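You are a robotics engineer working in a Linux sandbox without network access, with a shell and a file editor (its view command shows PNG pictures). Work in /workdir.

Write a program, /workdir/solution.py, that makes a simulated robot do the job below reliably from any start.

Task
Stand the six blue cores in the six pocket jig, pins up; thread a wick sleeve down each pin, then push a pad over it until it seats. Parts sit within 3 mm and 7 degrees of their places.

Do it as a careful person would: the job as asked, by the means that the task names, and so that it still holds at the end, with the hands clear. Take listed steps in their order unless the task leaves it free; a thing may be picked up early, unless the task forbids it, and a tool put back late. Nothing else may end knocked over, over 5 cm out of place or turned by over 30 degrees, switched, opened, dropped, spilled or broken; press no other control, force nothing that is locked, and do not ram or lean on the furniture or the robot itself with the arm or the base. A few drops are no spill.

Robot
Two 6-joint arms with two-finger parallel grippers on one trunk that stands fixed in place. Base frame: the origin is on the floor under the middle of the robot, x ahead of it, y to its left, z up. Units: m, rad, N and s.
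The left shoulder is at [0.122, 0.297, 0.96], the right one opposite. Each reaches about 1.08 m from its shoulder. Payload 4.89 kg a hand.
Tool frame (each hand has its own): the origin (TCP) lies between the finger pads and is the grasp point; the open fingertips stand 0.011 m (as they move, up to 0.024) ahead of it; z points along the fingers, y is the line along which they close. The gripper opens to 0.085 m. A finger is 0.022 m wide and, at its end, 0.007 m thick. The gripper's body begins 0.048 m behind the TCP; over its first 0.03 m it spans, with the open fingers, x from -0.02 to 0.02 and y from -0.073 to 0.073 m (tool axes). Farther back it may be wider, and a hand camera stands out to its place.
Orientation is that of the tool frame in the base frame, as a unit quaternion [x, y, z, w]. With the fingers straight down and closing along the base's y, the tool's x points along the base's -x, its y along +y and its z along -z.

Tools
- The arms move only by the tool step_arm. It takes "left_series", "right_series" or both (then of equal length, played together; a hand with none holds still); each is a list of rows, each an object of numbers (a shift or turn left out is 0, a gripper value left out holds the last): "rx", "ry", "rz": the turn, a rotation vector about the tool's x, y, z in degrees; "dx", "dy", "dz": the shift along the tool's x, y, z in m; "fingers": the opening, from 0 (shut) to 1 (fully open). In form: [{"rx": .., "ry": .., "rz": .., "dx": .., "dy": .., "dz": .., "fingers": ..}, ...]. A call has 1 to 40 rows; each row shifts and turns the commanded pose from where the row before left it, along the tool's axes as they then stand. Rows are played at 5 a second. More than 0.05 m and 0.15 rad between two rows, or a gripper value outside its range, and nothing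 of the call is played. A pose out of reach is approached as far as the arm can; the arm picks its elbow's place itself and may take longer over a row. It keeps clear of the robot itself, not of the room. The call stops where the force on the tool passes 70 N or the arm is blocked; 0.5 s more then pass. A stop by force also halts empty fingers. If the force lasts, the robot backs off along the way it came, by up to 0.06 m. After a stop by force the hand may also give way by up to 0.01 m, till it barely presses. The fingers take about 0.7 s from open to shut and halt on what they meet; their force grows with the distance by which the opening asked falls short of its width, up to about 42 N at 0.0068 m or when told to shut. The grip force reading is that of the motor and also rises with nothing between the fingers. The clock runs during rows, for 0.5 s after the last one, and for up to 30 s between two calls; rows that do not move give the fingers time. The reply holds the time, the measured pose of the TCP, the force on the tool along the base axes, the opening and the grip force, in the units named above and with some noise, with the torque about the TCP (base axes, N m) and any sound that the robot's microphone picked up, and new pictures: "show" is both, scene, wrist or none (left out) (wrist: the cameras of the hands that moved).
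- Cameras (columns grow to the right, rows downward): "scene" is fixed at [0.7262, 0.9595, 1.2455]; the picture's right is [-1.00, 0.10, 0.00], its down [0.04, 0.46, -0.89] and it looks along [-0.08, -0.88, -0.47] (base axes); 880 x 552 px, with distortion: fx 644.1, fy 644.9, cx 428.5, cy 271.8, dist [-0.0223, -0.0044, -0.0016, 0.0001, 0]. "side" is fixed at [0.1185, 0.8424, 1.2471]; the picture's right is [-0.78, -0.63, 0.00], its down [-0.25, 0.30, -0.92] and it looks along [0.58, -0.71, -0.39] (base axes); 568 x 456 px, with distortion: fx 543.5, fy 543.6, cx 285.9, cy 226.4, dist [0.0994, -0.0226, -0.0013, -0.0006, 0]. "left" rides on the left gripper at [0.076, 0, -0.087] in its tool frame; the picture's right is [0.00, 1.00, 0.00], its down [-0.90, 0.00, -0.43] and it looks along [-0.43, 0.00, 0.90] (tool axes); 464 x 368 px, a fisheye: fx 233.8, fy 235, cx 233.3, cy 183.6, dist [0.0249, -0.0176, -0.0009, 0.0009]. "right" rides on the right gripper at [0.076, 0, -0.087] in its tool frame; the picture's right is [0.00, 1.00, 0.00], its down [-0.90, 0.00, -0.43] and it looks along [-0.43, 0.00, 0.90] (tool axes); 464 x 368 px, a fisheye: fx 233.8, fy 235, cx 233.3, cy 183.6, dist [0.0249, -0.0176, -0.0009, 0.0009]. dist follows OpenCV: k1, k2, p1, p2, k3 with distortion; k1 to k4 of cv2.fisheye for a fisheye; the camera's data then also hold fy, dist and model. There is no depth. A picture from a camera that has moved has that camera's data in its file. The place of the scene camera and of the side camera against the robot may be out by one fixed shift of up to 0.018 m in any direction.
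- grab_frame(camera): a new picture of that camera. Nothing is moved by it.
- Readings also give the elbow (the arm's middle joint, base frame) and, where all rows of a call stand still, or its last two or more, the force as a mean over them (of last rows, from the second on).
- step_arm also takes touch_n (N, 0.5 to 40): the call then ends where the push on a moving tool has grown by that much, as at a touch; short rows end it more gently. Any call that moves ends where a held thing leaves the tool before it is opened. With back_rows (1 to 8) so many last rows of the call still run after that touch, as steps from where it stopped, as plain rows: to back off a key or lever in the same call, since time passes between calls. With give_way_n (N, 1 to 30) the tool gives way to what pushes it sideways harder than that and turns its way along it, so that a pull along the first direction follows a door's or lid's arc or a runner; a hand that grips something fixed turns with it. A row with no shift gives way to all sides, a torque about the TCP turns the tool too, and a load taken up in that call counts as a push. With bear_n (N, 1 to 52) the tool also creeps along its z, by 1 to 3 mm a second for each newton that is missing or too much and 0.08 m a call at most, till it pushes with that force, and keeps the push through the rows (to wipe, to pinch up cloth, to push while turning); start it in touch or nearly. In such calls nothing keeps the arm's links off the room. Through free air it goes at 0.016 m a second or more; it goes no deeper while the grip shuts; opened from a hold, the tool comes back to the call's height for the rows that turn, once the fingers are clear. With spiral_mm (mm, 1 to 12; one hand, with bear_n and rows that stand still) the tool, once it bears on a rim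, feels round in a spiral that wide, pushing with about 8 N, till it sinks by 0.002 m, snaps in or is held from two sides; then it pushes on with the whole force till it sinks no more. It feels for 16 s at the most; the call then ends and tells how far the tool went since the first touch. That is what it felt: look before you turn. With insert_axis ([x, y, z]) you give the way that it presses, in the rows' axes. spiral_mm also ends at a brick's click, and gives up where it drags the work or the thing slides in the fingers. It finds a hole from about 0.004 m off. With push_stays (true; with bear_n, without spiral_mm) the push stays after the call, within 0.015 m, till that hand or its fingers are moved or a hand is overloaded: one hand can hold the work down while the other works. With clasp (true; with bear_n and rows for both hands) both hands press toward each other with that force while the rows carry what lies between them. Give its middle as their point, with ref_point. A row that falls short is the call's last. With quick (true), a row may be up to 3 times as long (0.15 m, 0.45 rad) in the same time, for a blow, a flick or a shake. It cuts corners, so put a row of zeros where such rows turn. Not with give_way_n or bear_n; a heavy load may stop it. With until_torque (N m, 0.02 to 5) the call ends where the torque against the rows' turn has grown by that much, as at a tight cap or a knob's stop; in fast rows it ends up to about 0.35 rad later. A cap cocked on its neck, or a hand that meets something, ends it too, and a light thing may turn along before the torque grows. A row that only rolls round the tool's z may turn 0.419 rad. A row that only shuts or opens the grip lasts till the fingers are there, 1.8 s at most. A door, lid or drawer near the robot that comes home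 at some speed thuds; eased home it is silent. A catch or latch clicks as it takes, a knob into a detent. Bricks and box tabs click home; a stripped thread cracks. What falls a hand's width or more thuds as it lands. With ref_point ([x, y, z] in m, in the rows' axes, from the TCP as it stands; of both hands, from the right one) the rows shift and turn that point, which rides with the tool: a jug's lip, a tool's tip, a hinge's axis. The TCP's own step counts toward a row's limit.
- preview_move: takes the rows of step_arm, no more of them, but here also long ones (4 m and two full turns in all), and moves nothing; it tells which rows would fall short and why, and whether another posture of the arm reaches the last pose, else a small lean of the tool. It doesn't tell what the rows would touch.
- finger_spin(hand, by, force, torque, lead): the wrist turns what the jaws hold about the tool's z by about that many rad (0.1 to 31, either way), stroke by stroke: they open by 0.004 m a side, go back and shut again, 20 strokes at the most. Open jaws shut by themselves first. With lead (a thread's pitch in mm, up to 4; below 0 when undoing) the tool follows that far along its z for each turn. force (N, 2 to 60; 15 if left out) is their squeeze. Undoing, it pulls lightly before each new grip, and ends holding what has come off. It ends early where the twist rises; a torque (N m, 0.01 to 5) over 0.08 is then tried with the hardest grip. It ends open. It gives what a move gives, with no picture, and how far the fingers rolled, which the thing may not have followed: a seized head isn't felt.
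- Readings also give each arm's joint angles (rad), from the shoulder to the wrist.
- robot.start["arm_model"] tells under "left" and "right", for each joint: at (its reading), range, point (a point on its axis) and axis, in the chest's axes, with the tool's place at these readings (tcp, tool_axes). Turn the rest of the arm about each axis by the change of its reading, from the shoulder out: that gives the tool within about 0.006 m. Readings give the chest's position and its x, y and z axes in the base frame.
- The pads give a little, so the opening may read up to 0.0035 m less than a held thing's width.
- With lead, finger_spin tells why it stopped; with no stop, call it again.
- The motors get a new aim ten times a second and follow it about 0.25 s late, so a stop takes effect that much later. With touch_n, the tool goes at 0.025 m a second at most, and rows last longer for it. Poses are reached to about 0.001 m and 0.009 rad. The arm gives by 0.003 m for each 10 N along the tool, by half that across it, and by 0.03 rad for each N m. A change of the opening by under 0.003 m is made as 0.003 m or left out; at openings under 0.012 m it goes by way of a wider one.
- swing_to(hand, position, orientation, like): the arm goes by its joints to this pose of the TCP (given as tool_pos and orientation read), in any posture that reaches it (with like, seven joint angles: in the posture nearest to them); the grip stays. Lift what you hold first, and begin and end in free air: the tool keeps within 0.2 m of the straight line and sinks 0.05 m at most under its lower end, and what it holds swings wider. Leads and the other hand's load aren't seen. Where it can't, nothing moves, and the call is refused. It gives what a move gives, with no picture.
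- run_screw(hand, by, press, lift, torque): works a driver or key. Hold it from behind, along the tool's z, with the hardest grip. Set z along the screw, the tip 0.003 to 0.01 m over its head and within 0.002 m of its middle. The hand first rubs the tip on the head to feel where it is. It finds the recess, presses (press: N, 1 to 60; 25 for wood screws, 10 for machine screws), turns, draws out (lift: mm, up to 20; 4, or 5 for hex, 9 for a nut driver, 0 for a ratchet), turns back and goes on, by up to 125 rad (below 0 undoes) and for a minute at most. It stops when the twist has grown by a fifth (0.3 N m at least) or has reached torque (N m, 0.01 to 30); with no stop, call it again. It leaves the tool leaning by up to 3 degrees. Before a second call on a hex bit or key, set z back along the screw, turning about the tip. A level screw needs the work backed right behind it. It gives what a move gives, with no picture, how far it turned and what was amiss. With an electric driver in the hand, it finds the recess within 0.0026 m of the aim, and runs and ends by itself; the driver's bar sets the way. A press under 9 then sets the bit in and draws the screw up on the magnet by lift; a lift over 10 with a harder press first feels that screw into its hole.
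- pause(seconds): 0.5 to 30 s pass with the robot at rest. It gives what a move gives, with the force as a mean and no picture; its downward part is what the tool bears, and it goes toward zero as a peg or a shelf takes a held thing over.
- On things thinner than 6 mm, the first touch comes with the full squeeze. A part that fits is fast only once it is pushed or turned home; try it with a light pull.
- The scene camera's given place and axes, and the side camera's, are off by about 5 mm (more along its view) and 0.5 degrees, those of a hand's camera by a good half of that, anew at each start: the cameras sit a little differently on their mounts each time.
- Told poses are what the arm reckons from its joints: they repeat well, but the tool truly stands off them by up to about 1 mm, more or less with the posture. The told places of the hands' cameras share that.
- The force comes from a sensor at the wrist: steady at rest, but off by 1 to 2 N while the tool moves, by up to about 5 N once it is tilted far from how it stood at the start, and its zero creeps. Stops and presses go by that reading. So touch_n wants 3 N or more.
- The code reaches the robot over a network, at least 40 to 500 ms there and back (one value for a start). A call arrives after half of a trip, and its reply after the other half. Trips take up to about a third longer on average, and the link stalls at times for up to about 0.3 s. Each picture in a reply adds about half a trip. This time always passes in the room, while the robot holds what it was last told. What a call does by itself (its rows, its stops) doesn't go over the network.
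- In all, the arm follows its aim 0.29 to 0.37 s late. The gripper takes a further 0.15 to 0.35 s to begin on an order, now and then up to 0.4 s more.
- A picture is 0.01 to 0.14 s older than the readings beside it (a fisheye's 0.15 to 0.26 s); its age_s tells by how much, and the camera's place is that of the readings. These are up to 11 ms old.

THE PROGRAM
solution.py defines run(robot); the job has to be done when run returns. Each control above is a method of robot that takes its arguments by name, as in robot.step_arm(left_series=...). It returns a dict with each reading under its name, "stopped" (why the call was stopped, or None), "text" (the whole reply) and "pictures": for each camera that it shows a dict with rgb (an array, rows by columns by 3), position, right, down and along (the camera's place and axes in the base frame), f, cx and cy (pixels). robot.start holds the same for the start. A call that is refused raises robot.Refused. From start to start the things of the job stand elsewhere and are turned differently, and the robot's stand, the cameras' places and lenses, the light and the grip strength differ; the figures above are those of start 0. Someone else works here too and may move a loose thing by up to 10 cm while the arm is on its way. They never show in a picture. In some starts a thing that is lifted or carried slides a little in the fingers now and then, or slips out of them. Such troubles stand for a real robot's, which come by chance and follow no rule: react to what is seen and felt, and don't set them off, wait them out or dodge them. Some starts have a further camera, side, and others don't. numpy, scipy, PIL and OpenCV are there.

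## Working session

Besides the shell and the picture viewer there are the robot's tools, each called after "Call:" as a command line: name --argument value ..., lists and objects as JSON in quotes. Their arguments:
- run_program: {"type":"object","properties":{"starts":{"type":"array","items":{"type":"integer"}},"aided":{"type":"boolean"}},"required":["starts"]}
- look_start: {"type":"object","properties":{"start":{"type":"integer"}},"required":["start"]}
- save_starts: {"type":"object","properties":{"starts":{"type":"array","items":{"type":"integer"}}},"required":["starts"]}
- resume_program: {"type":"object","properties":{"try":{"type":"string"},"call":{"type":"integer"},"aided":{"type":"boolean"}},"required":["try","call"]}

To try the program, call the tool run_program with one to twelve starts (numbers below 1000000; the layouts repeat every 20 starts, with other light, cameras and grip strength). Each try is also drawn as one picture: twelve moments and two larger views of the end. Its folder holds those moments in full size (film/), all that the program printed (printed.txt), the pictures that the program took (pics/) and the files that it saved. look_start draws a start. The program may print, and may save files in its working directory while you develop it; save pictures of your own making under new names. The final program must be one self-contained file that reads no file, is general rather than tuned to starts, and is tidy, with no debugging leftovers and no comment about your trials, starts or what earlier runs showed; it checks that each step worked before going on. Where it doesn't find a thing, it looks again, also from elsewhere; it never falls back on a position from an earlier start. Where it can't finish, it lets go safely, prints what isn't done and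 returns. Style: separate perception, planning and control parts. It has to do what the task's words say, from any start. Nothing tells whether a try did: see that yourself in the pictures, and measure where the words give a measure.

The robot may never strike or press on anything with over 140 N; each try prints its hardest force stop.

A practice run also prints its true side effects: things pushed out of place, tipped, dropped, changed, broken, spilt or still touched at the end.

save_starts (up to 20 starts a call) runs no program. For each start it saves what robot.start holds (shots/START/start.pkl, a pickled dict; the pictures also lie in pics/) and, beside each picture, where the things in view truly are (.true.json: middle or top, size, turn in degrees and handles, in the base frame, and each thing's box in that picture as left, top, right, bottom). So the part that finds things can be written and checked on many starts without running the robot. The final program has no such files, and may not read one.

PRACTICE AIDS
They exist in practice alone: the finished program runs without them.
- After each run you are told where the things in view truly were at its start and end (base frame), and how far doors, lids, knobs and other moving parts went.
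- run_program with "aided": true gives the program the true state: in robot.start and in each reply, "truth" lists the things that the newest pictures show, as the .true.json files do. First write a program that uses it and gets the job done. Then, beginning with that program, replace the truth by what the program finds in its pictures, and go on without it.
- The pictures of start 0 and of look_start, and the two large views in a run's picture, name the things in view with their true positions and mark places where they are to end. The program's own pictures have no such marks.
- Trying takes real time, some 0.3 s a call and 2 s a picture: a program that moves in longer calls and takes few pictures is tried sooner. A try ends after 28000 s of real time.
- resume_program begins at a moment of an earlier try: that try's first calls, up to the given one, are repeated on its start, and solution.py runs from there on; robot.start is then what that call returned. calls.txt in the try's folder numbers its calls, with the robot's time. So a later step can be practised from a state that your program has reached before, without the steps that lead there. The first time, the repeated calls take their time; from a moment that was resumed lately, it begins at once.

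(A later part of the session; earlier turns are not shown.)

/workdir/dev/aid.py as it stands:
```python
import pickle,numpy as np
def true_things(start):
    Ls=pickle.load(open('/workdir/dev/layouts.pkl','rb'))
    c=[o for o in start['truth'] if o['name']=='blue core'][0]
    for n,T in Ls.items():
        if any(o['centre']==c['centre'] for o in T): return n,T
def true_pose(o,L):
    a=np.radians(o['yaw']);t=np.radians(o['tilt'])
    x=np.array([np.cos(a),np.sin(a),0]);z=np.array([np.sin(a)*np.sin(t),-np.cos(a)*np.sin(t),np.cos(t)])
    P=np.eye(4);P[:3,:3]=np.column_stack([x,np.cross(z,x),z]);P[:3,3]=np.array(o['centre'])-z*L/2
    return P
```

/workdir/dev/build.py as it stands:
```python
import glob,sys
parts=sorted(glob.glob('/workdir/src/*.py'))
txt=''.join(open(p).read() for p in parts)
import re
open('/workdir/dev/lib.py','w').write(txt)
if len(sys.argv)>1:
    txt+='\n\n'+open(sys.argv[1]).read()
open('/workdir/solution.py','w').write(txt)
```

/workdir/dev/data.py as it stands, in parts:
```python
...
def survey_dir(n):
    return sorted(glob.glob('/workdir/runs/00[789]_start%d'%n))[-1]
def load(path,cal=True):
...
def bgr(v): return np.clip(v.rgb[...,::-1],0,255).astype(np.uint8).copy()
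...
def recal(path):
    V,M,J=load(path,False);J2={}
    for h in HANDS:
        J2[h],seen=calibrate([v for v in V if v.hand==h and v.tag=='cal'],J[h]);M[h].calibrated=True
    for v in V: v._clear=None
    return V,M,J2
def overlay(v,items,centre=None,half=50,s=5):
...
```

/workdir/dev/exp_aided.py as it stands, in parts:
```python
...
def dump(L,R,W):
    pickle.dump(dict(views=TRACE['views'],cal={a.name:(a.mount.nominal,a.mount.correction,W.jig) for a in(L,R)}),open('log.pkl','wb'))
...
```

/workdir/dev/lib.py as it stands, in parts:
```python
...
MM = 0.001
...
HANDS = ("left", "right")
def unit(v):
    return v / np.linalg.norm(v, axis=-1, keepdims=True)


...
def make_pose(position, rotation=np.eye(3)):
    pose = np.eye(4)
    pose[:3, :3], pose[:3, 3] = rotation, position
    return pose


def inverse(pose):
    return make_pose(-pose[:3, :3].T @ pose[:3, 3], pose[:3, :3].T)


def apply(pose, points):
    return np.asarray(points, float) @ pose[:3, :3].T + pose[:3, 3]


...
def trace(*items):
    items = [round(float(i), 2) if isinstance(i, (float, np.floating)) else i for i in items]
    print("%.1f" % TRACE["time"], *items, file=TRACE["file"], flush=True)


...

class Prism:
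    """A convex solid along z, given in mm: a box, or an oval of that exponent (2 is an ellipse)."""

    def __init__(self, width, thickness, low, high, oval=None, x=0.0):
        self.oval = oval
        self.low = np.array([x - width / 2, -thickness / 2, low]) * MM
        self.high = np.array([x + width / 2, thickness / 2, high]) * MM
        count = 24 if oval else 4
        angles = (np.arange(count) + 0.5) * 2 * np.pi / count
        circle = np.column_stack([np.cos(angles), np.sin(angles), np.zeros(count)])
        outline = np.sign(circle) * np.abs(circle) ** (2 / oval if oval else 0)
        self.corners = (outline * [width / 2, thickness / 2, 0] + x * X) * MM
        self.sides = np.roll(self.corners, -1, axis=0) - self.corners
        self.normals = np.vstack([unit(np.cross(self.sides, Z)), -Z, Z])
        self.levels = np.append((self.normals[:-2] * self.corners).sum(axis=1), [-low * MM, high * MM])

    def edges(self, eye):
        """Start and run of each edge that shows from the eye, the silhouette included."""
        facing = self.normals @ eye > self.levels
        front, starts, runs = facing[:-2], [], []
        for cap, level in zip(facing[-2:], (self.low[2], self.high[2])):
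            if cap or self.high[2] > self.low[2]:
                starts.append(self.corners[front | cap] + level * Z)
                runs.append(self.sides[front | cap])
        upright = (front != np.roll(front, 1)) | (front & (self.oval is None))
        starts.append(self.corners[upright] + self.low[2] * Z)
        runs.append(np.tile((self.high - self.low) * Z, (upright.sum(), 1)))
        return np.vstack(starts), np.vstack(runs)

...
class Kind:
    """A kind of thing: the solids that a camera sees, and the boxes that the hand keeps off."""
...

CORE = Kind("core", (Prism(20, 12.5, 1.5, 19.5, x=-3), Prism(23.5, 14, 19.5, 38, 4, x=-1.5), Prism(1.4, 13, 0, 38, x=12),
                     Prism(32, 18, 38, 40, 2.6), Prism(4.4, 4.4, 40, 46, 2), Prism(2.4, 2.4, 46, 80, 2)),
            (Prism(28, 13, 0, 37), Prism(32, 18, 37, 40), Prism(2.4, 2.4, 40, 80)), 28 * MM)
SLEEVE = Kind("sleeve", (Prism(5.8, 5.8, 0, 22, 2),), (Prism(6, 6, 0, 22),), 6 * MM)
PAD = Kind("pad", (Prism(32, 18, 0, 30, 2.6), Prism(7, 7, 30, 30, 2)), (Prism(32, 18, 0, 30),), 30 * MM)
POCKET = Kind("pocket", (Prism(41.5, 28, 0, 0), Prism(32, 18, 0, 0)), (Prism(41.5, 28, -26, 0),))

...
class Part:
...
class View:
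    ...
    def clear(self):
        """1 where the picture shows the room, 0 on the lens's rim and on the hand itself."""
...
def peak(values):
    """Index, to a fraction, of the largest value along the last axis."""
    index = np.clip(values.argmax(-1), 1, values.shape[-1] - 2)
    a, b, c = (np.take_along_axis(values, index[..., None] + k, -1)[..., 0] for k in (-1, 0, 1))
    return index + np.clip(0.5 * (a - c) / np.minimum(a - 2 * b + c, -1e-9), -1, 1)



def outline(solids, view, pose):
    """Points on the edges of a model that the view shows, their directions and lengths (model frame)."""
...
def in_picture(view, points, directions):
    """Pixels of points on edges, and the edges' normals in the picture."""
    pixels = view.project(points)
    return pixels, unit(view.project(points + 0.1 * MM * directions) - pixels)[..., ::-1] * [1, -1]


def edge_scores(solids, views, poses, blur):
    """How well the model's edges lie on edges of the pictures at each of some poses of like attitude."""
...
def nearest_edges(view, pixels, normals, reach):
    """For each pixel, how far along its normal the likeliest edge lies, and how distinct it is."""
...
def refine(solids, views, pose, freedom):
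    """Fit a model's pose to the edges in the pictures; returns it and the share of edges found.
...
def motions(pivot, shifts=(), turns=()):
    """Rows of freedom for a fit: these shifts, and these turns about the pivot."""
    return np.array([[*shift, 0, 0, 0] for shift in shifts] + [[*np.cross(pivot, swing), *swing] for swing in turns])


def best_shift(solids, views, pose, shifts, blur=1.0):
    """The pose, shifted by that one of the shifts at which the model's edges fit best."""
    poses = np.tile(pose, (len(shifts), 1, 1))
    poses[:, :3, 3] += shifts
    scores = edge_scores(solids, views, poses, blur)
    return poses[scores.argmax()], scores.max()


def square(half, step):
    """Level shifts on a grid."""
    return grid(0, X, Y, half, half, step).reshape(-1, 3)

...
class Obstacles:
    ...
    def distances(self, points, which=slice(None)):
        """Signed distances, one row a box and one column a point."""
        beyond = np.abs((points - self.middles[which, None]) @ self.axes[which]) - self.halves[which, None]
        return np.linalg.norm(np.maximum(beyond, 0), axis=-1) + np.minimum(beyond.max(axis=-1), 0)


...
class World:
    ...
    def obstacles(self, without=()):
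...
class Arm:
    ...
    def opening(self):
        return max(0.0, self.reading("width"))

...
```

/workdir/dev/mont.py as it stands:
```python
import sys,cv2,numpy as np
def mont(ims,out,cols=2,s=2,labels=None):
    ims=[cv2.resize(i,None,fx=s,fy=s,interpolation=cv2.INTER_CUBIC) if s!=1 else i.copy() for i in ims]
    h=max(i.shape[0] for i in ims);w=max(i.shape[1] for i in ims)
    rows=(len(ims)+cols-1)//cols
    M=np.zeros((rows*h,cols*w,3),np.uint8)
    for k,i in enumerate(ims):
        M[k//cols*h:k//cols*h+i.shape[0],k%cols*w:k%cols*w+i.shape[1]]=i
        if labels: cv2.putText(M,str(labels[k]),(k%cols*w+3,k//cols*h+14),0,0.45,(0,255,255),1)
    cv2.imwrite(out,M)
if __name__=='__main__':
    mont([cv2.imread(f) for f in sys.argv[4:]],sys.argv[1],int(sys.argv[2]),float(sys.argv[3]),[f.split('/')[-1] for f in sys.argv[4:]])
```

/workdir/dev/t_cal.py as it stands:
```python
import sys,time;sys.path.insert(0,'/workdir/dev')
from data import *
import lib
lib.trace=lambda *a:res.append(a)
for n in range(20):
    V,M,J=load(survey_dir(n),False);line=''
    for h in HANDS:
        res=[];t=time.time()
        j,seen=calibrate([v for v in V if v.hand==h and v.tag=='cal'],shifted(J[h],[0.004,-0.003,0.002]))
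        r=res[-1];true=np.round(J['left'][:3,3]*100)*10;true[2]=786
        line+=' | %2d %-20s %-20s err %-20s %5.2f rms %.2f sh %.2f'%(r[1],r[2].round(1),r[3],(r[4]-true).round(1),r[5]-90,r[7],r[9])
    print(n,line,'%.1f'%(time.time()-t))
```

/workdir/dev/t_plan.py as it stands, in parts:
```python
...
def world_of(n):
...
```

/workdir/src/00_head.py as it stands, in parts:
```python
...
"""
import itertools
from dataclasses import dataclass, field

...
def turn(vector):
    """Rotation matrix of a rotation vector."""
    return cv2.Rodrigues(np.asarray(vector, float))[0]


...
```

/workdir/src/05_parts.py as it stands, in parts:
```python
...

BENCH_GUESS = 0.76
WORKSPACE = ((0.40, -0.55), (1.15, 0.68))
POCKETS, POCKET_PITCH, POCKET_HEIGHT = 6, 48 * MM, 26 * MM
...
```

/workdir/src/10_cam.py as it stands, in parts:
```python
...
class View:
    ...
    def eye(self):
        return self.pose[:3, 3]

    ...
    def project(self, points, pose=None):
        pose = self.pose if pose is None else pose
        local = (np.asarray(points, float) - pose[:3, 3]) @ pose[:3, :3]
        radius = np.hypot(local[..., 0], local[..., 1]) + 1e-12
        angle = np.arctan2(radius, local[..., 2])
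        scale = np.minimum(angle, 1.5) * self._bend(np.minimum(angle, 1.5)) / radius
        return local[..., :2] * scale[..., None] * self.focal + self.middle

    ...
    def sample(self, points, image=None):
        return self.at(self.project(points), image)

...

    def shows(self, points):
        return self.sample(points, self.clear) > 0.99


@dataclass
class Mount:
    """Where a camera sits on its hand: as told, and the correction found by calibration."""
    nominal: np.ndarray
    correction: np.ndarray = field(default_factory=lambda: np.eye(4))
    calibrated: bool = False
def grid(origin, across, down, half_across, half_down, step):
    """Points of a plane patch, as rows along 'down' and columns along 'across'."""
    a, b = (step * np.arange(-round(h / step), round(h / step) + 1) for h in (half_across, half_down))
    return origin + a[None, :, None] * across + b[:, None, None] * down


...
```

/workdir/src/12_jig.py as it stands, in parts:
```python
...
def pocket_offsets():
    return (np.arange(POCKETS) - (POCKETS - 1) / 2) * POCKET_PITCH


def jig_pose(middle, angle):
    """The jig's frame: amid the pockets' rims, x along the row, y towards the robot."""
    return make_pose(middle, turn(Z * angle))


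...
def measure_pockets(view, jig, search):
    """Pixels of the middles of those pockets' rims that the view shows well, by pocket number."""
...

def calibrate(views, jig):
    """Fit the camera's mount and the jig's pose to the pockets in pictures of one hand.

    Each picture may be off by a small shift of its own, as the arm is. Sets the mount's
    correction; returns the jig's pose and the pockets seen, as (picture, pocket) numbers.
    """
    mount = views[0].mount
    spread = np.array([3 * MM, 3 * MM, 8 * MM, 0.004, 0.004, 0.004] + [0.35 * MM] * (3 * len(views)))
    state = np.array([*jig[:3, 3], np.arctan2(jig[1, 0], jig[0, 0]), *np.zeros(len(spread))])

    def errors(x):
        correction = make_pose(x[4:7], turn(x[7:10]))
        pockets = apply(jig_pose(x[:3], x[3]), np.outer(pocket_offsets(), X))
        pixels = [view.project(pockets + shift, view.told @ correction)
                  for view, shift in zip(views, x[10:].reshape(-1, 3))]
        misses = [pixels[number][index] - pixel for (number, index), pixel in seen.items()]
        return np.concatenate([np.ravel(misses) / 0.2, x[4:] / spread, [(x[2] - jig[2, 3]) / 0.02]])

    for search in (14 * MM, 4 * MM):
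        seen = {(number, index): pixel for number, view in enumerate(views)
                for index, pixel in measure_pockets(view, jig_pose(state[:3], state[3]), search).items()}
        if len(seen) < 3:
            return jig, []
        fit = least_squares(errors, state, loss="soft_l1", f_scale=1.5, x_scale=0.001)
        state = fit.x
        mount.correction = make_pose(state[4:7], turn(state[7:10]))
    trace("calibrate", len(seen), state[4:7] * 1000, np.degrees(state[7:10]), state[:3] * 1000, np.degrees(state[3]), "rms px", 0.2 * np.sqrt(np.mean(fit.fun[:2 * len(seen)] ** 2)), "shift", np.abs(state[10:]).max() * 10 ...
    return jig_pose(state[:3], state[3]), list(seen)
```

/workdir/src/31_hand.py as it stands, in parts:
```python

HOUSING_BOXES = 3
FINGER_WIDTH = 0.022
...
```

View /tmp/m.png

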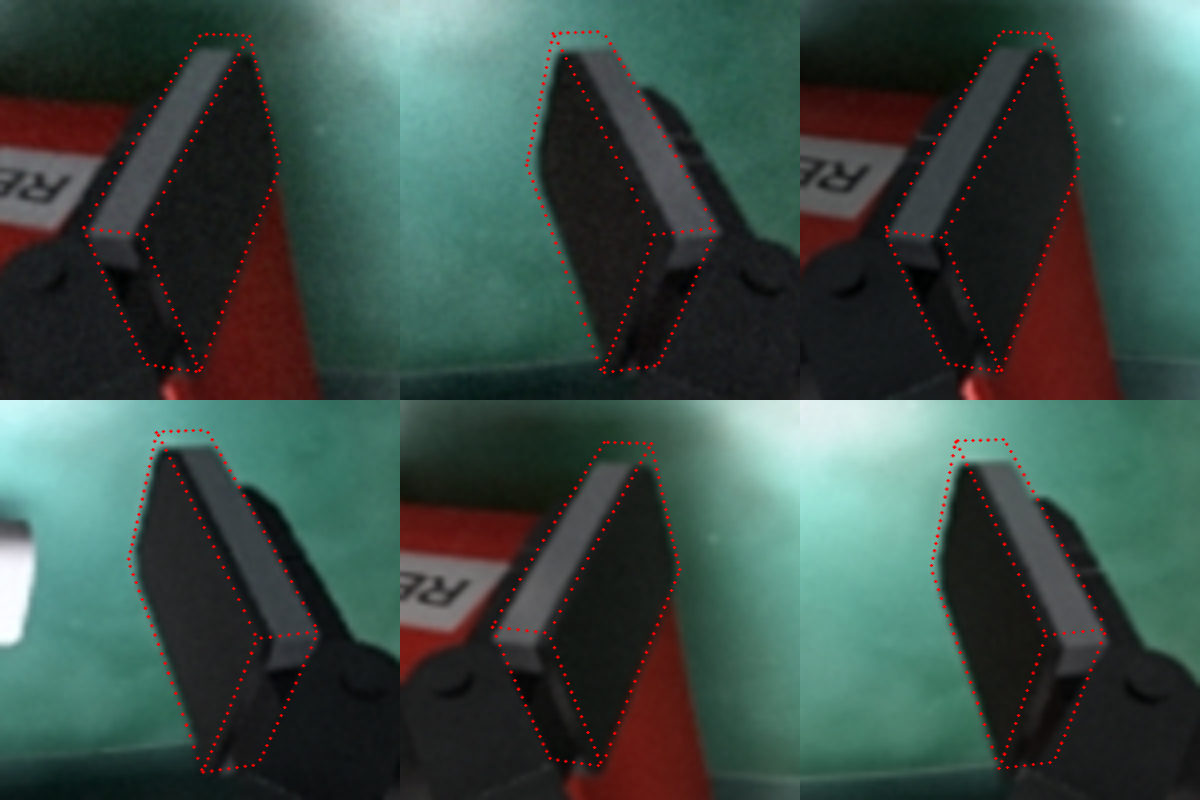

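```bash
cd /workdir; cat > dev/t_fing.py <<'E'
import sys;sys.path.insert(0,'dev')
from data import *
from mont import mont
# frame: origin TCP, x = tool y, y = tool z, z = tool x
def model(op,q):
    inner,outer,back,front,x=q
    return [Prism(outer-inner,front-back,x,x,x=s*(op*500+(inner+outer)/2)) for s in(-1,1)],make_pose([0,(front+back)/2000,0])
F=make_pose(0,np.column_stack([Y,Z,X]))
D=[]
for n in range(20):
  V,M,J=recal(survey_dir(n))
  for h in HANDS:
    vs=[v for v in V if v.hand==h and v.tag=='cal']
    for v in vs: v._clear=np.ones(v.rgb.shape[:2],np.float32);v.told=inverse(v.tool)@v.told;v.tool=np.eye(4)
    D.append(vs)
q=np.array([1.5,7,-28.5,8,11.])
for it in range(4):
  R=[];rows=[]
  for vs in D:
    S,P=model(vs[0].opening,q);P0=F@P
    P1,_=best_shift(S,vs,P0,grid(0,X,Y,0.003,0.003,0.0005).reshape(-1,3))
    P1,sup=refine(S,vs,P1,motions(0,np.eye(3)*0.01))
    R.append([*(P1-P0)[:3,3]*1000,sup,vs[0].opening*1000])
    o=[]
    for v in vs:
      p,d=outline(S,v,P1);px,nm=in_picture(v,apply(P1,p),d@P1[:3,:3].T);off,w=nearest_edges(v,px,nm,1.5)
      mv=np.where(np.abs(d[:,:1])>0.5,Y,np.sign(p[:,:1])*X)
      sl=((v.project(apply(P1,p+mv*MM))-px)*nm).sum(-1)
      cl=np.where(np.abs(d[:,0])>0.5,2+(p[:,1]>0),np.abs(p[:,0])*1000>vs[0].opening*500+(q[0]+q[1])/2)
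      o.append(np.column_stack([cl,off/sl,w]))
    o=np.vstack(o);rows.append([np.median(o[o[:,0]==c,1]) for c in range(4)])
  R=np.array(R);rows=np.array(rows);print(q,R.mean(0),R.std(0),rows.mean(0),rows.std(0))
  m=R.mean(0);q[:4]+=rows.mean(0);q[2:4]+=m[2];q[4]+=m[0]
print(R)
E
python3 dev/t_fing.py
```

```text
[  1.5   7.  -28.5   8.   11. ] [-0.03  0.19  0.39  0.54 85.2 ] [0.6  0.39 0.82 0.02 0.09] [ 0.15 -0.16 -0.26 -0.43] [0.04 0.04 0.26 1.  ]
[  1.65   6.84 -28.37   7.96  10.97] [ 0.    0.18  0.71  0.58 85.2 ] [0.6  0.39 0.78 0.03 0.09] [ 0.    0.   -0.14 -0.86] [0.03 0.04 0.28 1.03]
[  1.65   6.84 -27.8    7.81  10.97] [-0.01  0.18  1.17  0.6  85.2 ] [0.59 0.39 0.85 0.03 0.09] [ 0.01  0.01  0.12 -1.22] [0.03 0.04 0.05 0.22]
[  1.66   6.85 -26.51   7.76  10.96] [-0.    0.18  0.03  0.64 85.2 ] [0.59 0.39 0.84 0.03 0.09] [-0.    0.01 -0.01 -0.05] [0.03 0.04 0.05 0.17]
[[-0.04 -0.36 -1.77  0.71 85.1 ]
 [ 0.64 -0.95  2.    0.63 85.1 ]
 [-1.02 -0.27 -1.07  0.61 85.1 ]
 [-0.19 -0.1   0.43  0.61 85.1 ]
 [-0.08  0.57 -0.49  0.6  85.1 ]
 [-0.12  0.49  0.23  0.69 85.1 ]
 [-0.15  0.28 -0.27  0.62 85.3 ]
 [ 0.45  0.03  0.28  0.59 85.3 ]
 [-0.63  0.18 -1.01  0.63 85.2 ]
 [-0.21  0.39  0.08  0.67 85.2 ]
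 [-0.8   0.38 -0.25  0.63 85.3 ]
 [-1.07  0.66  0.57  0.7  85.3 ]
 [ 0.78  0.23  0.87  0.67 85.3 ]
 [ 0.45  0.02  1.37  0.66 85.3 ]
 [ 0.48 -0.25 -0.72  0.62 85.2 ]
 [ 0.46 -0.53 -0.2   0.58 85.2 ]
 [-0.61 -0.01  0.15  0.66 85.2 ]
 [-0.18 -0.11  0.43  0.6  85.2 ]
 [ 0.55  0.13  0.45  0.66 85.3 ]
 [ 1.69  0.41  1.87  0.67 85.3 ]
 [ 0.84  0.42  0.24  0.64 85.3 ]
 [ 0.42  0.36  0.5   0.58 85.3 ]
 [ 0.01  0.33 -0.81  0.62 85.2 ]
 [ 0.12  0.35  0.4   0.65 85.2 ]
 [-0.57  0.81 -1.49  0.61 85.3 ]
 [-0.27  0.79 -0.06  0.62 85.3 ]
 [-0.19  0.86 -0.56  0.65 85.1 ]
 [-0.01  0.38  0.7   0.64 85.1 ]
 [-0.02  0.66 -0.97  0.63 85.2 ]
 [-0.51  0.59  0.51  0.69 85.2 ]
 [ 1.02 -0.12 -0.58  0.65 85.3 ]
 [ 0.55 -0.41  1.1   0.68 85.3 ]
 [-0.41 -0.14 -0.86  0.6  85.2 ]
 [-0.18  0.13  1.15  0.6  85.2 ]
 [-1.01 -0.21 -0.44  0.63 85.3 ]
 [-0.47  0.25  0.45  0.66 85.3 ]
 [ 0.6   0.37 -0.3   0.66 85.  ]
 [ 0.43  0.02  0.35  0.62 85.  ]
 [-0.33  0.13 -1.02  0.66 85.1 ]
 [-0.5   0.57 -0.16  0.67 85.1 ]]
```

```bash
cd /workdir; python3 - <<'E'
s=open('/workdir/src/10_cam.py').read()
s=s.replace('''    def shows(self, points):
        return self.sample(points, self.clear) > 0.99
''','''    def shows(self, points):
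        return self.sample(points, self.clear) > 0.99

    def with_hand(self):
        """The same view, with the hand itself counted as visible."""
        view = copy.copy(self)
        view._clear = np.ones_like(self.clear)
        return view
''')
open('/workdir/src/10_cam.py','w').write(s)
s=open('/workdir/src/00_head.py').read()
s=s.replace("import itertools\n","import copy\nimport itertools\n")
open('/workdir/src/00_head.py','w').write(s)
s=open('/workdir/src/05_parts.py').read()
s=s.replace('''
BENCH_GUESS''','''
# The grey strip on the camera's side of an open finger, and its middle in the tool frame, less half the opening.
FINGER_STRIP, FINGER_STRIP_AT = Prism(5.2, 34.3, 0, 0), np.array([10.96, 4.25, -9.37]) * MM

BENCH_GUESS''')
open('/workdir/src/05_parts.py','w').write(s)
s=open('/workdir/src/12_jig.py').read()
a=s.index('def calibrate')
s=s[:a]+'''def measure_fingers(view):
    """Middles of the open fingers' grey strips, as pairs of base-frame point and pixel."""
    pairs, view = [], view.with_hand()
    for side in (-1, 1):
        middle = (FINGER_STRIP_AT + view.opening / 2 * Y) * [1, side, 1]
        strip = view.tool @ make_pose(middle, np.column_stack([Y, Z, X]))
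        found, _ = best_shift([FINGER_STRIP], [view], strip, square(4 * MM, MM / 2) @ strip[:3, :3].T)
        found, support = refine([FINGER_STRIP], [view], found, motions(0, 5 * MM * strip[:3, :2].T))
        if support > 0.4:
            pairs.append((strip[:3, 3], view.project(found[:3, 3])))
    return pairs


def calibrate(views, jig):
    """Fit the camera's mount and the jig's pose to the pockets and fingers in pictures of one hand.

    Each picture of the jig may be off by a small shift of its own, as the arm is. Sets the mount's
    correction and returns the jig's pose, or None if too little of it shows.
    """
    mount = views[0].mount
    spread = np.array([3 * MM, 3 * MM, 8 * MM, 0.004, 0.004, 0.004] + [0.35 * MM] * (3 * len(views)))
    state = np.array([*jig[:3, 3], np.arctan2(jig[1, 0], jig[0, 0]), *np.zeros(len(spread))])

    def errors(x):
        correction = make_pose(x[4:7], turn(x[7:10]))
        middles = apply(jig_pose(x[:3], x[3]), np.outer(pocket_offsets(), X))
        misses = [view.project(point, view.told @ correction) - pixel
                  for view, rims, strips, shift in zip(views, pockets, fingers, x[10:].reshape(-1, 3))
                  for point, pixel in [(middles[index] + shift, pixel) for index, pixel in rims.items()] + strips]
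        return np.concatenate([np.ravel(misses) / 0.2, x[4:] / spread, [(x[2] - jig[2, 3]) / 0.02]])

    for search, rough in ((16 * MM, True), (4 * MM, False)):
        pockets = [measure_pockets(view, jig_pose(state[:3], state[3]), search) for view in views]
        fingers = [[] if rough else measure_fingers(view) for view in views]
        if sum(map(len, pockets)) < 6:
            return None
        fit = least_squares(errors, state, loss="soft_l1", f_scale=1.5, x_scale=0.001)
        state = fit.x
        mount.correction = make_pose(state[4:7], turn(state[7:10]))
    mount.calibrated = True
    trace("calibrate", sum(map(len, pockets)) + 100 * sum(map(len, fingers)), state[4:7] * 1000, np.degrees(state[7:10]), state[:3] * 1000, np.degrees(state[3]), "rms px", 0.2 * np.sqrt(np.mean(fit.fun[:-len(spread) - 1] ** 2)), "shift", np.abs(state[10:]).max() * 1000)
    return jig_pose(state[:3], state[3])
'''
open('/workdir/src/12_jig.py','w').write(s)
E
sed -i 's/J2\[h\],seen=calibrate/J2[h]=calibrate/' dev/data.py; sed -i 's/j,seen=calibrate/j=calibrate/' dev/t_cal.py; python3 dev/build.py; python3 dev/t_cal.py
```

```text
0  | 818 [1.4 0.2 9.1]        [-0.13 -0.35 -0.03]  err [ 0.3 -0.6  0.2]     -0.32 rms 0.11 sh 0.70 | 615 [-1.1 -1.2 -6.9]     [-0.17  0.06  0.03]  err [ 0.6 -0.7  0.4]     -0.01 rms 0.10 sh 0.71 1.0
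1  | 818 [-2.3 -3.   1.1]     [-0.64  0.02  0.36]  err [ 0.1 -0.7  0.4]     -0.06 rms 0.09 sh 0.42 | 818 [-0.3 -0.9  1.7]     [-0.32 -0.02  0.26]  err [ 0.7 -0.7  0.4]     -0.22 rms 0.09 sh 0.20 1.3
2  | 820 [1.3 1.2 1.6]        [-0.22  0.42  0.18]  err [-0.2 -1.   0.4]      0.25 rms 0.14 sh 0.52 | 818 [ 0.5  1.2 -1.9]     [-0.3   0.03 -0.24]  err [0.  0.1 0.6]         0.07 rms 0.09 sh 0.60 1.3
3  | 819 [ 1.2 -1.1  1.9]     [-0.4   0.31 -0.08]  err [0.2 0.  0.1]         0.07 rms 0.10 sh 0.32 | 818 [-1.   3.  -3.5]     [-0.19 -0.07  0.22]  err [-0.1  0.   0.3]      0.05 rms 0.11 sh 0.19 1.4
4  | 821 [ 3.5 -0.9 -2.5]     [-0.32  0.24 -0.14]  err [ 0.3  0.2 -0.5]      0.22 rms 0.12 sh 0.61 | 818 [ 0.6  1.2 -2.9]     [-0.45  0.18 -0.14]  err [ 0.1 -0.2 -0.1]      0.06 rms 0.16 sh 0.32 1.4
5  | 820 [ 0.9 -1.5  0.4]     [-0.73  0.07 -0.16]  err [-0.  -0.6  0.9]      0.16 rms 0.12 sh 0.72 | 818 [0.6 0.3 2.5]        [-0.72 -0.11 -0.14]  err [ 0.  -0.4  0.3]      0.02 rms 0.10 sh 0.90 1.5
6  | 820 [ 0.3 -0.4  0.4]     [-0.01  0.2  -0.22]  err [-1.1 -0.1 -0. ]      0.14 rms 0.19 sh 0.51 | 819 [-0.5 -0.6 -1.1]     [ 0.15 -0.05  0.15]  err [-0.3 -0.4  0.2]     -0.08 rms 0.24 sh 0.31 1.4
7  | 819 [ 3.7 -1.7 -6.5]     [ 0.02  0.15 -0.32]  err [-0.9 -0.5  0.6]      0.33 rms 0.51 sh 1.01 | 818 [1.1 2.5 4. ]        [-0.27 -0.15 -0.24]  err [-1. -0. -0.]         0.17 rms 0.66 sh 0.37 1.3
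8  | 821 [1.  1.2 2.5]        [-0.3   0.12 -0.19]  err [ 0.6  0.1 -0.4]      0.19 rms 0.16 sh 0.33 | 819 [ 1.9  3.1 -1.8]     [-0.28  0.17  0.08]  err [ 0.6 -0.3  0.4]      0.04 rms 0.18 sh 0.57 1.3
9  | 819 [-1.2 -3.   1.4]     [ 0.34 -0.13 -0.1 ]  err [-0.2  0.1  0.8]     -0.01 rms 0.18 sh 0.43 | 615 [ 1.   1.1 -2.7]     [0.12 0.03 0.2 ]     err [ 0.  -1.4 -0.3]     -0.13 rms 0.33 sh 0.27 0.9
10  | 822 [-0.2  1.9 -3.1]     [ 0.05  0.26 -0.17]  err [ 0.1 -0.5  0.3]      0.25 rms 0.15 sh 0.73 | 818 [-1.  -1.5 -1.1]     [-0.08  0.07  0.02]  err [ 0.  -0.6 -0.1]     -0.17 rms 0.14 sh 0.35 1.3
11  | 818 [-1.2 -3.   0.7]     [-0.13  0.13 -0.16]  err [-0.3  0.2 -0.1]      0.06 rms 0.10 sh 0.52 | 818 [ 2.4 -1.  -5.6]     [-0.09  0.28  0.12]  err [-0.   0.   0.6]     -0.04 rms 0.14 sh 0.43 1.3
12  | 819 [-3.6 -2.4 -1.9]     [-0.37  0.01 -0.27]  err [-0.2 -0.1 -0.3]      0.28 rms 0.13 sh 0.98 | 818 [-1.6 -1.5 -2.3]     [-0.36  0.07 -0.69]  err [0.  0.2 1.1]         0.03 rms 0.11 sh 1.03 1.4
13  | 819 [ 0.4 -1.1  3.4]     [-0.38  0.32 -0.11]  err [-0.3  0.2 -0. ]      0.11 rms 0.13 sh 0.72 | 818 [-1.9  0.4 -2.5]     [-0.37  0.32 -0.39]  err [ 0.  -0.   0.2]     -0.00 rms 0.13 sh 0.58 1.4
14  | 822 [-1.8  0.6 -5.3]     [-0.16  0.13 -0.02]  err [-0.3  0.1  0. ]      0.15 rms 0.22 sh 0.71 | 818 [-3.4 -5.8  0.8]     [-0.52  0.06 -0.1 ]  err [-0.5 -0.   0.5]      0.22 rms 0.09 sh 0.72 1.3
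15  | 822 [-0.  -0.3  1.6]     [-0.08 -0.07  0.04]  err [-1.5 -1.3 -0.7]      0.08 rms 0.13 sh 0.50 | 818 [2.8 2.4 7.5]        [-0.08  0.27  0.02]  err [-0.6 -0.3  0.4]      0.03 rms 0.08 sh 0.27 1.3
16  | 818 [ 0.7 -1.6  0.6]     [-0.25  0.05 -0.19]  err [ 0.6 -0.6  0.2]      0.01 rms 0.07 sh 0.40 | 615 [1.4 1.6 6.3]        [-0.06  0.12 -0.03]  err [ 0.2 -0.8  0.2]      0.12 rms 0.19 sh 0.37 1.1
17  | 821 [-1.8 -0.9  1.1]     [-0.39  0.24 -0.22]  err [ 0.1  0.5 -0.1]      0.07 rms 0.11 sh 0.71 | 818 [-0.3  0.4 -0.9]     [-0.36 -0.03 -0.03]  err [ 0.1 -0.1  0.6]      0.11 rms 0.09 sh 0.36 1.3
18  | 820 [-1.4 -1.4 -1.8]     [ 0.08  0.13 -0.29]  err [-0.6 -0.5 -0.2]      0.01 rms 0.10 sh 0.52 | 821 [3.8 3.4 1. ]        [-0.16  0.24 -0.21]  err [-0.6  0.4  0.8]      0.14 rms 0.22 sh 0.41 1.6
19  | 818 [-0.3 -1.7  8.5]     [-0.24  0.08  0.17]  err [ 0.1 -0.3  0.5]      0.22 rms 0.12 sh 0.42 | 818 [ 0.3 -0.2  9.4]     [-0.26  0.27  0.16]  err [ 0.4 -0.1  0.5]     -0.15 rms 0.10 sh 0.48 1.5
```

```bash
cd /workdir; cat >> dev/data.py <<'E'
from aid import true_pose
NAME={'core':'blue core','sleeve':'long wick sleeve','pad':'bored pad'}
KIND={'core':CORE,'sleeve':SLEEVE,'pad':PAD}
def truths(v,kind): return [true_pose(o,kind.length) for o in v.truth or [] if o['name']==NAME[kind.name]]
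def nearest_true(v,kind,p):
    T=truths(v,kind)
    return min(T,key=lambda P:np.linalg.norm(Part(kind,P).middle-p)) if T else None
def free6(P,kind,s=0.005,a=0.1): return motions(Part(kind,P).middle,np.eye(3)*s,np.eye(3)*a)
E
cat > /tmp/a.py <<'E'
import sys;sys.path.insert(0,'dev')
from data import *
from mont import mont
V,M,J=recal('runs/016_start21')
D={v.tag:v for v in V};ims=[]
for t in ['core 5 hover','core 4 hover','core 4 lifted','core 5 lifted','core 5 back','core 4 back','pad 5 hover','pad 4 hover','pad 4 lifted','pad 5 back','sleeve 4 hover','sleeve 4 above']:
    if t not in D: continue
    v=D[t];kind=KIND[t.split()[0]];P=nearest_true(v,kind,v.tool[:3,3]-Z*0.03*('hover' in t))
    if kind is PAD and (v.eye-Part(kind,P).middle)@P[:3,2]<0: P=P@make_pose(Z*0.03,turn(Y*np.pi))
    F,s=refine(kind.looks,[v],P,free6(P,kind,0.001,0.02));print(t,(F-P)[:3,3]*1000,round(s,2))
    ims.append(overlay(v,[(kind.looks,F)],Part(kind,P).middle,{'core':65,'pad':43,'sleeve':26}[kind.name],{'core':3,'pad':4.5,'sleeve':7.5}[kind.name]))
mont(ims,'/tmp/m.png',4,1)
E
python3 /tmp/a.py
```

```text
core 5 hover [-0.43  1.2   0.09] 0.41
core 4 hover [ 0.27 -0.29 -0.56] 0.44
core 4 lifted [-0.22 -0.64 -0.18] 0.47
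core 5 lifted [-0.25  0.45  0.1 ] 0.31
core 5 back [-0.16  0.73  0.2 ] 0.34
core 4 back [0.33 1.71 0.44] 0.39
pad 5 hover [0.76 1.75 0.35] 0.76
pad 4 hover [1.07 0.73 0.46] 0.58
pad 4 lifted [-0.11  0.4   0.53] 0.5
pad 5 back [ 0.38  0.03 -0.41] 0.45
sleeve 4 hover [-0.26 -0.15 -0.13] 0.31
sleeve 4 above [-0.05  0.12 -0.04] 0.49
```

View /tmp/m.png

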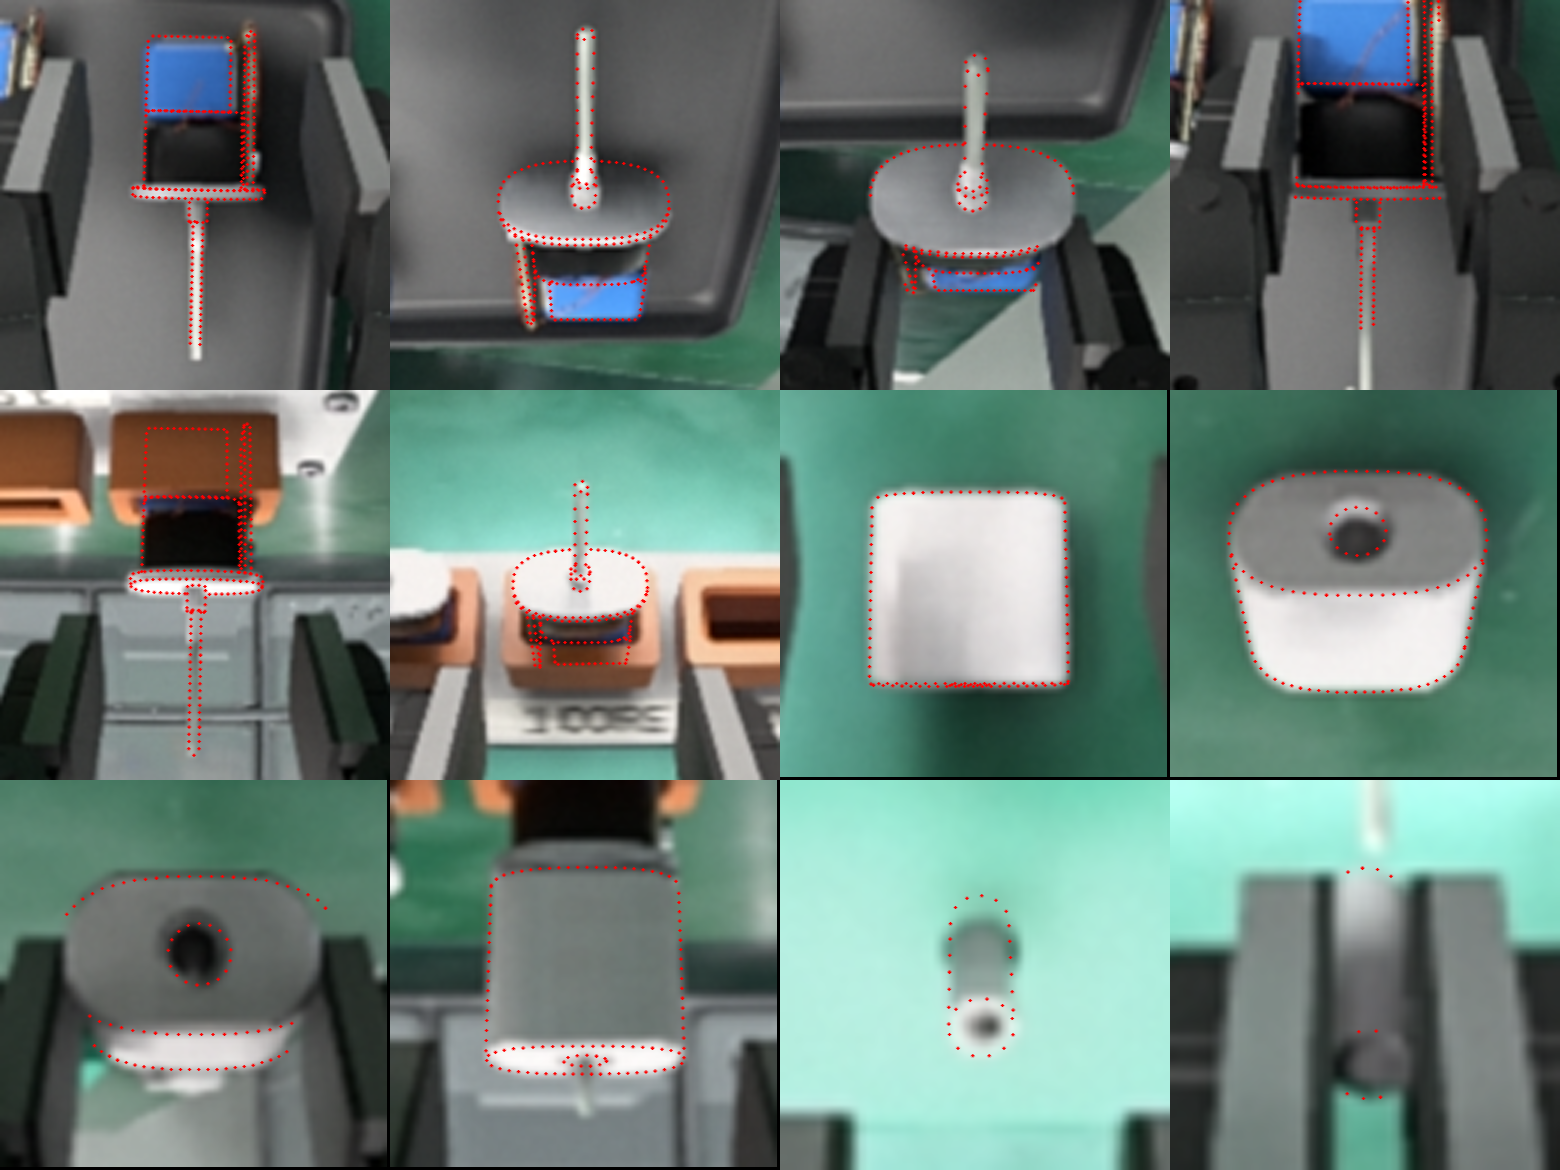

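```bash
cd /workdir; python3 - <<'E'
s=open('/workdir/src/05_parts.py').read()
a=s.index('class Prism');b=s.index('        self.sides =')
s=s[:a]+'''class Prism:
    """A convex solid along z, given in mm: a rectangle with corners rounded to this radius."""

    def __init__(self, width, thickness, low, high, radius=0.0, x=0.0):
        self.rounded = radius > 0
        self.low = np.array([x - width / 2, -thickness / 2, low]) * MM
        self.high = np.array([x + width / 2, thickness / 2, high]) * MM
        count = 24 if self.rounded else 4
        angles = (np.arange(count) + 0.5) * 2 * np.pi / count
        circle = np.column_stack([np.cos(angles), np.sin(angles), np.zeros(count)])
        self.corners = (np.sign(circle) * [width / 2 - radius, thickness / 2 - radius, 0] + radius * circle + x * X) * MM
'''+s[b:]
s=s.replace("(front & (self.oval is None))","(front & (not self.rounded))")
a=s.index('CORE = Kind');b=s.index('POCKET = Kind')
s=s[:a]+'''CORE = Kind("core", (Prism(20, 12.5, 1.5, 19.5, x=-3), Prism(23.5, 14, 19.5, 38, 4, x=-1.5), Prism(1.4, 13, 0, 38, x=12),
                     Prism(32, 18, 38, 40, 8), Prism(4.4, 4.4, 40, 46, 2.2), Prism(2.4, 2.4, 46, 80, 1.2)),
            (Prism(28, 13, 0, 37), Prism(32, 18, 37, 40), Prism(2.4, 2.4, 40, 80)), 28 * MM)
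SLEEVE = Kind("sleeve", (Prism(5.8, 5.8, 0, 22, 2.9),), (Prism(6, 6, 0, 22),), 6 * MM)
PAD = Kind("pad", (Prism(32, 18, 0, 30, 9),), (Prism(32, 18, 0, 30),), 30 * MM)
'''+s[b:]
open('/workdir/src/05_parts.py','w').write(s)
E
python3 dev/build.py
cat > dev/cache.py <<'E'
import sys;sys.path.insert(0,'/workdir/dev')
from data import *
import os
def cached(path):
    f='/workdir/dev/cal_cache/'+os.path.basename(path)+'.pkl';os.makedirs('/workdir/dev/cal_cache',exist_ok=True)
    if not os.path.exists(f):
        V,M,J=recal(path);pickle.dump(({h:M[h].correction for h in M},J),open(f,'wb'))
    C,J=pickle.load(open(f,'rb'));V,M,_=load(path)
    for h in M: M[h].correction=C[h]
    return V,M,J
R16=sorted(glob.glob('/workdir/runs/016_start*'))
R16=[r for r in R16 if os.path.exists(r+'/log.pkl') and not r.endswith('47')]
E
cat > dev/t_shape.py <<'E'
from cache import *
import lib
lib.FAINT_EDGE=25
def tune(kind,make,q,data,rounds=3):
    q=np.array(q,float)
    for r in range(rounds):
        S=make(q)
        for d in data: d[1],s=refine(S,d[0],d[1],free6(d[1],kind,0.002,0.03))
        def f(q):
            S=make(q);return np.mean([edge_scores(S,vs,[P],0.6)[0] for vs,P in data])
        for i in range(len(q)):
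            ds=np.array([-1,-.5,0,.5,1])*(1.0 if r==0 else 0.5);sc=[]
            for d in ds: qq=q.copy();qq[i]+=d;sc.append(f(qq))
            q[i]+=np.clip(np.interp(peak(np.array(sc)),np.arange(5),ds),-1,1)
        print(q,f(q),flush=True)
what=sys.argv[1];data=[]
for r in R16[:6]:
    V,M,J=cached(r)
    for v in V:
        if v.tag.startswith(what) and v.tag.endswith('hover'):
            P=nearest_true(v,KIND[what],v.tool[:3,3]-Z*0.03)
            if P is not None: data.append([[v],P])
for n in range(8):
    V,M,J=cached(survey_dir(n))
    vs=[v for v in V if v.hand=='left' and v.tag in('tray','cal')]
    for P in truths(vs[0 if what=='core' else 1],KIND[what])[:2]:
        w=[v for v in vs if np.linalg.norm(v.eye-P[:3,3])<0.3 and v.shows(P[:3,3])]
        if len(w)>=2: data.append([w,P])
print(len(data))
if what=='core':
    tune(CORE,lambda q:(Prism(q[0]-q[1],q[2],q[3],q[4],x=(q[0]+q[1])/2),Prism(q[5]-q[6],q[7],q[4],q[8],q[9],x=(q[5]+q[6])/2),Prism(q[10],q[11],q[8],40,min(q[12],q[11]/2)),Prism(q[13],q[13],40,q[14],q[13]/2),Prism(q[15],q[15],q[14],q[16],q[15]/2)),
     [7.5,-13,12.5,2,21,10.5,-13,14,38,4,32,18,8,4.4,45,2.4,80],data)
if what=='pad':
    tune(PAD,lambda q:(Prism(q[0],q[1],15-q[2]/2,15+q[2]/2,min(q[3],q[1]/2)),),[32,18,30,8],data)
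E
cd dev; python3 t_shape.py core; python3 t_shape.py pad; cd ..
cat > /tmp/a.py <<'E'
import sys;sys.path.insert(0,'dev')
from cache import *
from mont import mont
V,M,J=cached('runs/016_start21')
D={v.tag:v for v in V};ims=[]
for t in ['cal','core 5 hover','core 5 above','sleeve 4 hover','sleeve 4 above','pad 5 back']:
    v=D[t];im=cv2.convertScaleAbs(bgr(v),alpha=1.8);c,_=cv2.findContours(v.clear.astype(np.uint8),cv2.RETR_LIST,cv2.CHAIN_APPROX_NONE);cv2.drawContours(im,c,-1,(0,0,255),1);ims.append(im[150:])
mont(ims,'/tmp/m.png',3,1.2)
E
python3 /tmp/a.py
```

```text
35
[  8.5  -12.73  12.02   2.3   21.33  11.42 -13.06  13.5   37.63   3.    31.67  18.43   7.91   4.11  46.     2.37  80.36] 0.5861829487204412
[  9.   -12.75  12.09   2.31  21.34  11.4  -13.01  13.72  37.65   2.94  31.61  18.41   7.78   4.11  46.     2.31  80.43] 0.5921048161078253
[  8.94 -12.7   12.27   2.39  21.4   11.35 -12.86  13.39  37.62   3.44  31.58  17.91   7.93   3.61  46.24   2.45  80.31] 0.5934645793217459
30
[31.53 17.67 29.89  7.89] 0.5910537248755787
[31.44 17.59 29.87  7.88] 0.5931903194309771
[31.39 17.41 29.88  7.87] 0.5938046845162285
```

View /tmp/m.png

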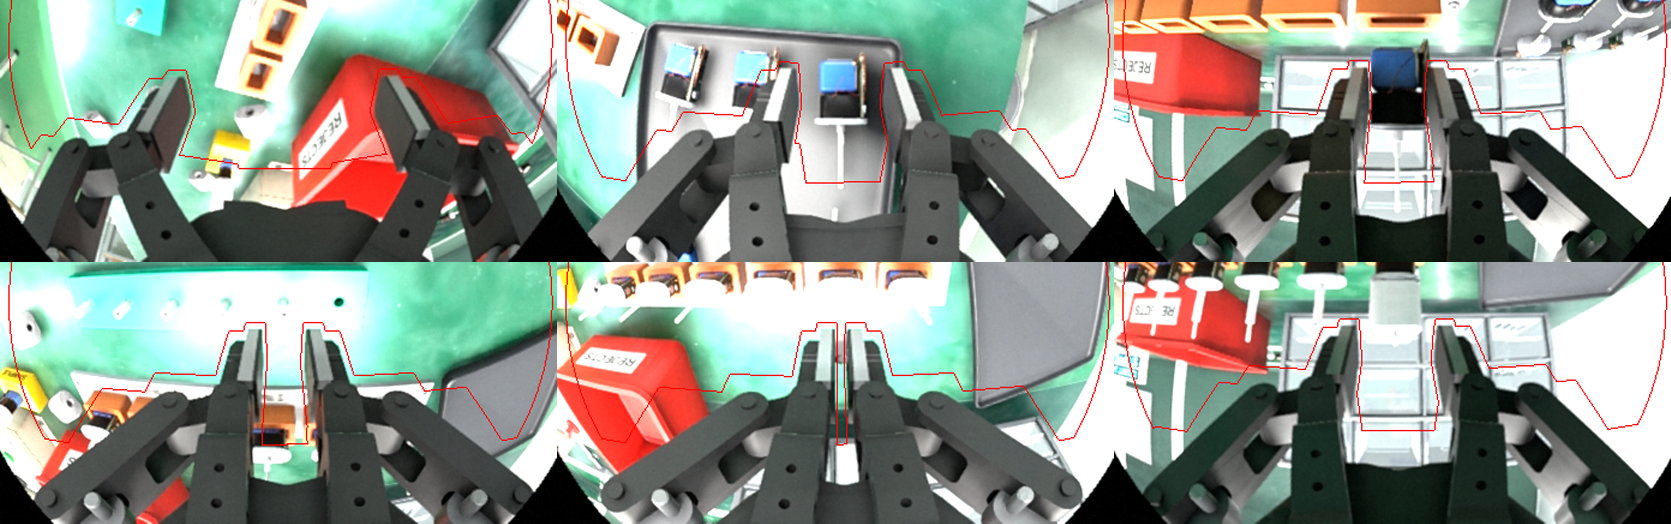

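```bash
cd /workdir; python3 - <<'E'
s=open('/workdir/src/05_parts.py').read()
a=s.index('CORE = Kind');b=s.index('POCKET = Kind')
s=s[:a]+'''CELL, FLANGE = Prism(21.6, 12.2, 2.4, 21.4, x=-1.9), Prism(31.6, 18, 37.6, 40, 8)
PIN = Prism(2.4, 2.4, 46, 80.2, 1.2)
CORE = Kind("core", (CELL, Prism(24.2, 13.4, 21.4, 37.6, 3.4, x=-0.8), FLANGE, Prism(3.8, 3.8, 40, 46, 1.9), PIN),
            (Prism(28, 13, 0, 37), Prism(32, 18, 37, 40), Prism(2.4, 2.4, 40, 80)), 28 * MM)
SLEEVE = Kind("sleeve", (Prism(5.8, 5.8, 0, 22, 2.9),), (Prism(6, 6, 0, 22),), 6 * MM)
PAD = Kind("pad", (Prism(31.5, 17.6, 0, 30, 7.9),), (Prism(32, 18, 0, 30),), 30 * MM)
'''+s[b:]
open('/workdir/src/05_parts.py','w').write(s)
E
sed -i 's/HOUSING_BOXES = 3/HOUSING_BOXES = 4/' src/31_hand.py; python3 dev/build.py
cat > /tmp/a.py <<'E'
import sys;sys.path.insert(0,'dev')
from cache import *
import t_plan
Ls=t_plan.Ls
rng=np.random.default_rng(0)
cl={k:[] for k in('pad','bench','rack','cell','plate','tray')}
for n in range(20):
    V,M,J=cached(survey_dir(n));W=t_plan.world_of(n);O=W.obstacles()
    pts={k:[] for k in cl}
    for p in W.loose:
        if p.kind.name=='pad': pts['pad']+=list(p.middle+Z*0.009+rng.uniform(-.007,.007,(12,3))*[1,1,0])
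        if p.kind.name=='core': pts['cell']+=list(apply(p.pose,[-0.002,0.006,0.011])+rng.uniform(-.004,.004,(6,3))*[1,1,0])
    F=W.holders['rack'][0][0];pts['rack']=apply(F,rng.uniform(-1,1,(40,3))*[.09,.002,0]+[0,0.015,0.012])
    F=W.holders['tray'][0][0];pts['tray']=apply(F,rng.uniform(-1,1,(20,3))*[.002,.07,0]+[0,0,0.004])
    pts['plate']=apply(W.jig,rng.uniform(-1,1,(20,3))*[.003,.02,0]+[0.155,0,-0.02])
    q=apply(W.jig,rng.uniform([-.3,-.05,-.026],[.3,.2,-.026],(900,3)));pts['bench']=q[O.distances(q+Z*0.001)[1:].min(0)>0.035]
    for v in V:
        if v.tag in('park',): continue
        for k in cl:
            p=np.array(pts[k]);ok=v.shows(p)&(unit(v.eye-p)[:,2]>0.6)
            if ok.any(): cl[k].append(v.sample(p[ok]))
im=np.full((600,1500,3),255,np.uint8)
col={'bench':(0,160,0),'rack':(200,200,0),'plate':(0,160,255),'tray':(0,0,0),'pad':(0,0,255),'cell':(255,0,0)}
for k in col:
    c=np.vstack(cl[k])+1;c=c[rng.permutation(len(c))[:5000]]
    for r,g,b in c:
        cv2.circle(im,(int(g*2),int(600-r/g*450)),1,col[k],-1);cv2.circle(im,(520+int(g*2),int(600-b/g*250)),1,col[k],-1);cv2.circle(im,(1040+int(r/g*350),int(600-b/g*250)),1,col[k],-1)
for y in(0.25,.5,.75,1):cv2.line(im,(0,int(600-y*450)),(512,int(600-y*450)),(128,128,128));cv2.line(im,(520,int(600-y*500)),(1500,int(600-y*500)),(128,128,128));cv2.line(im,(1040+int(y*350),0),(1040+int(y*350),600),(128,128,128))
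cv2.imwrite('/tmp/m.png',im)
E
python3 /tmp/a.py
```

```text
(no output)
```

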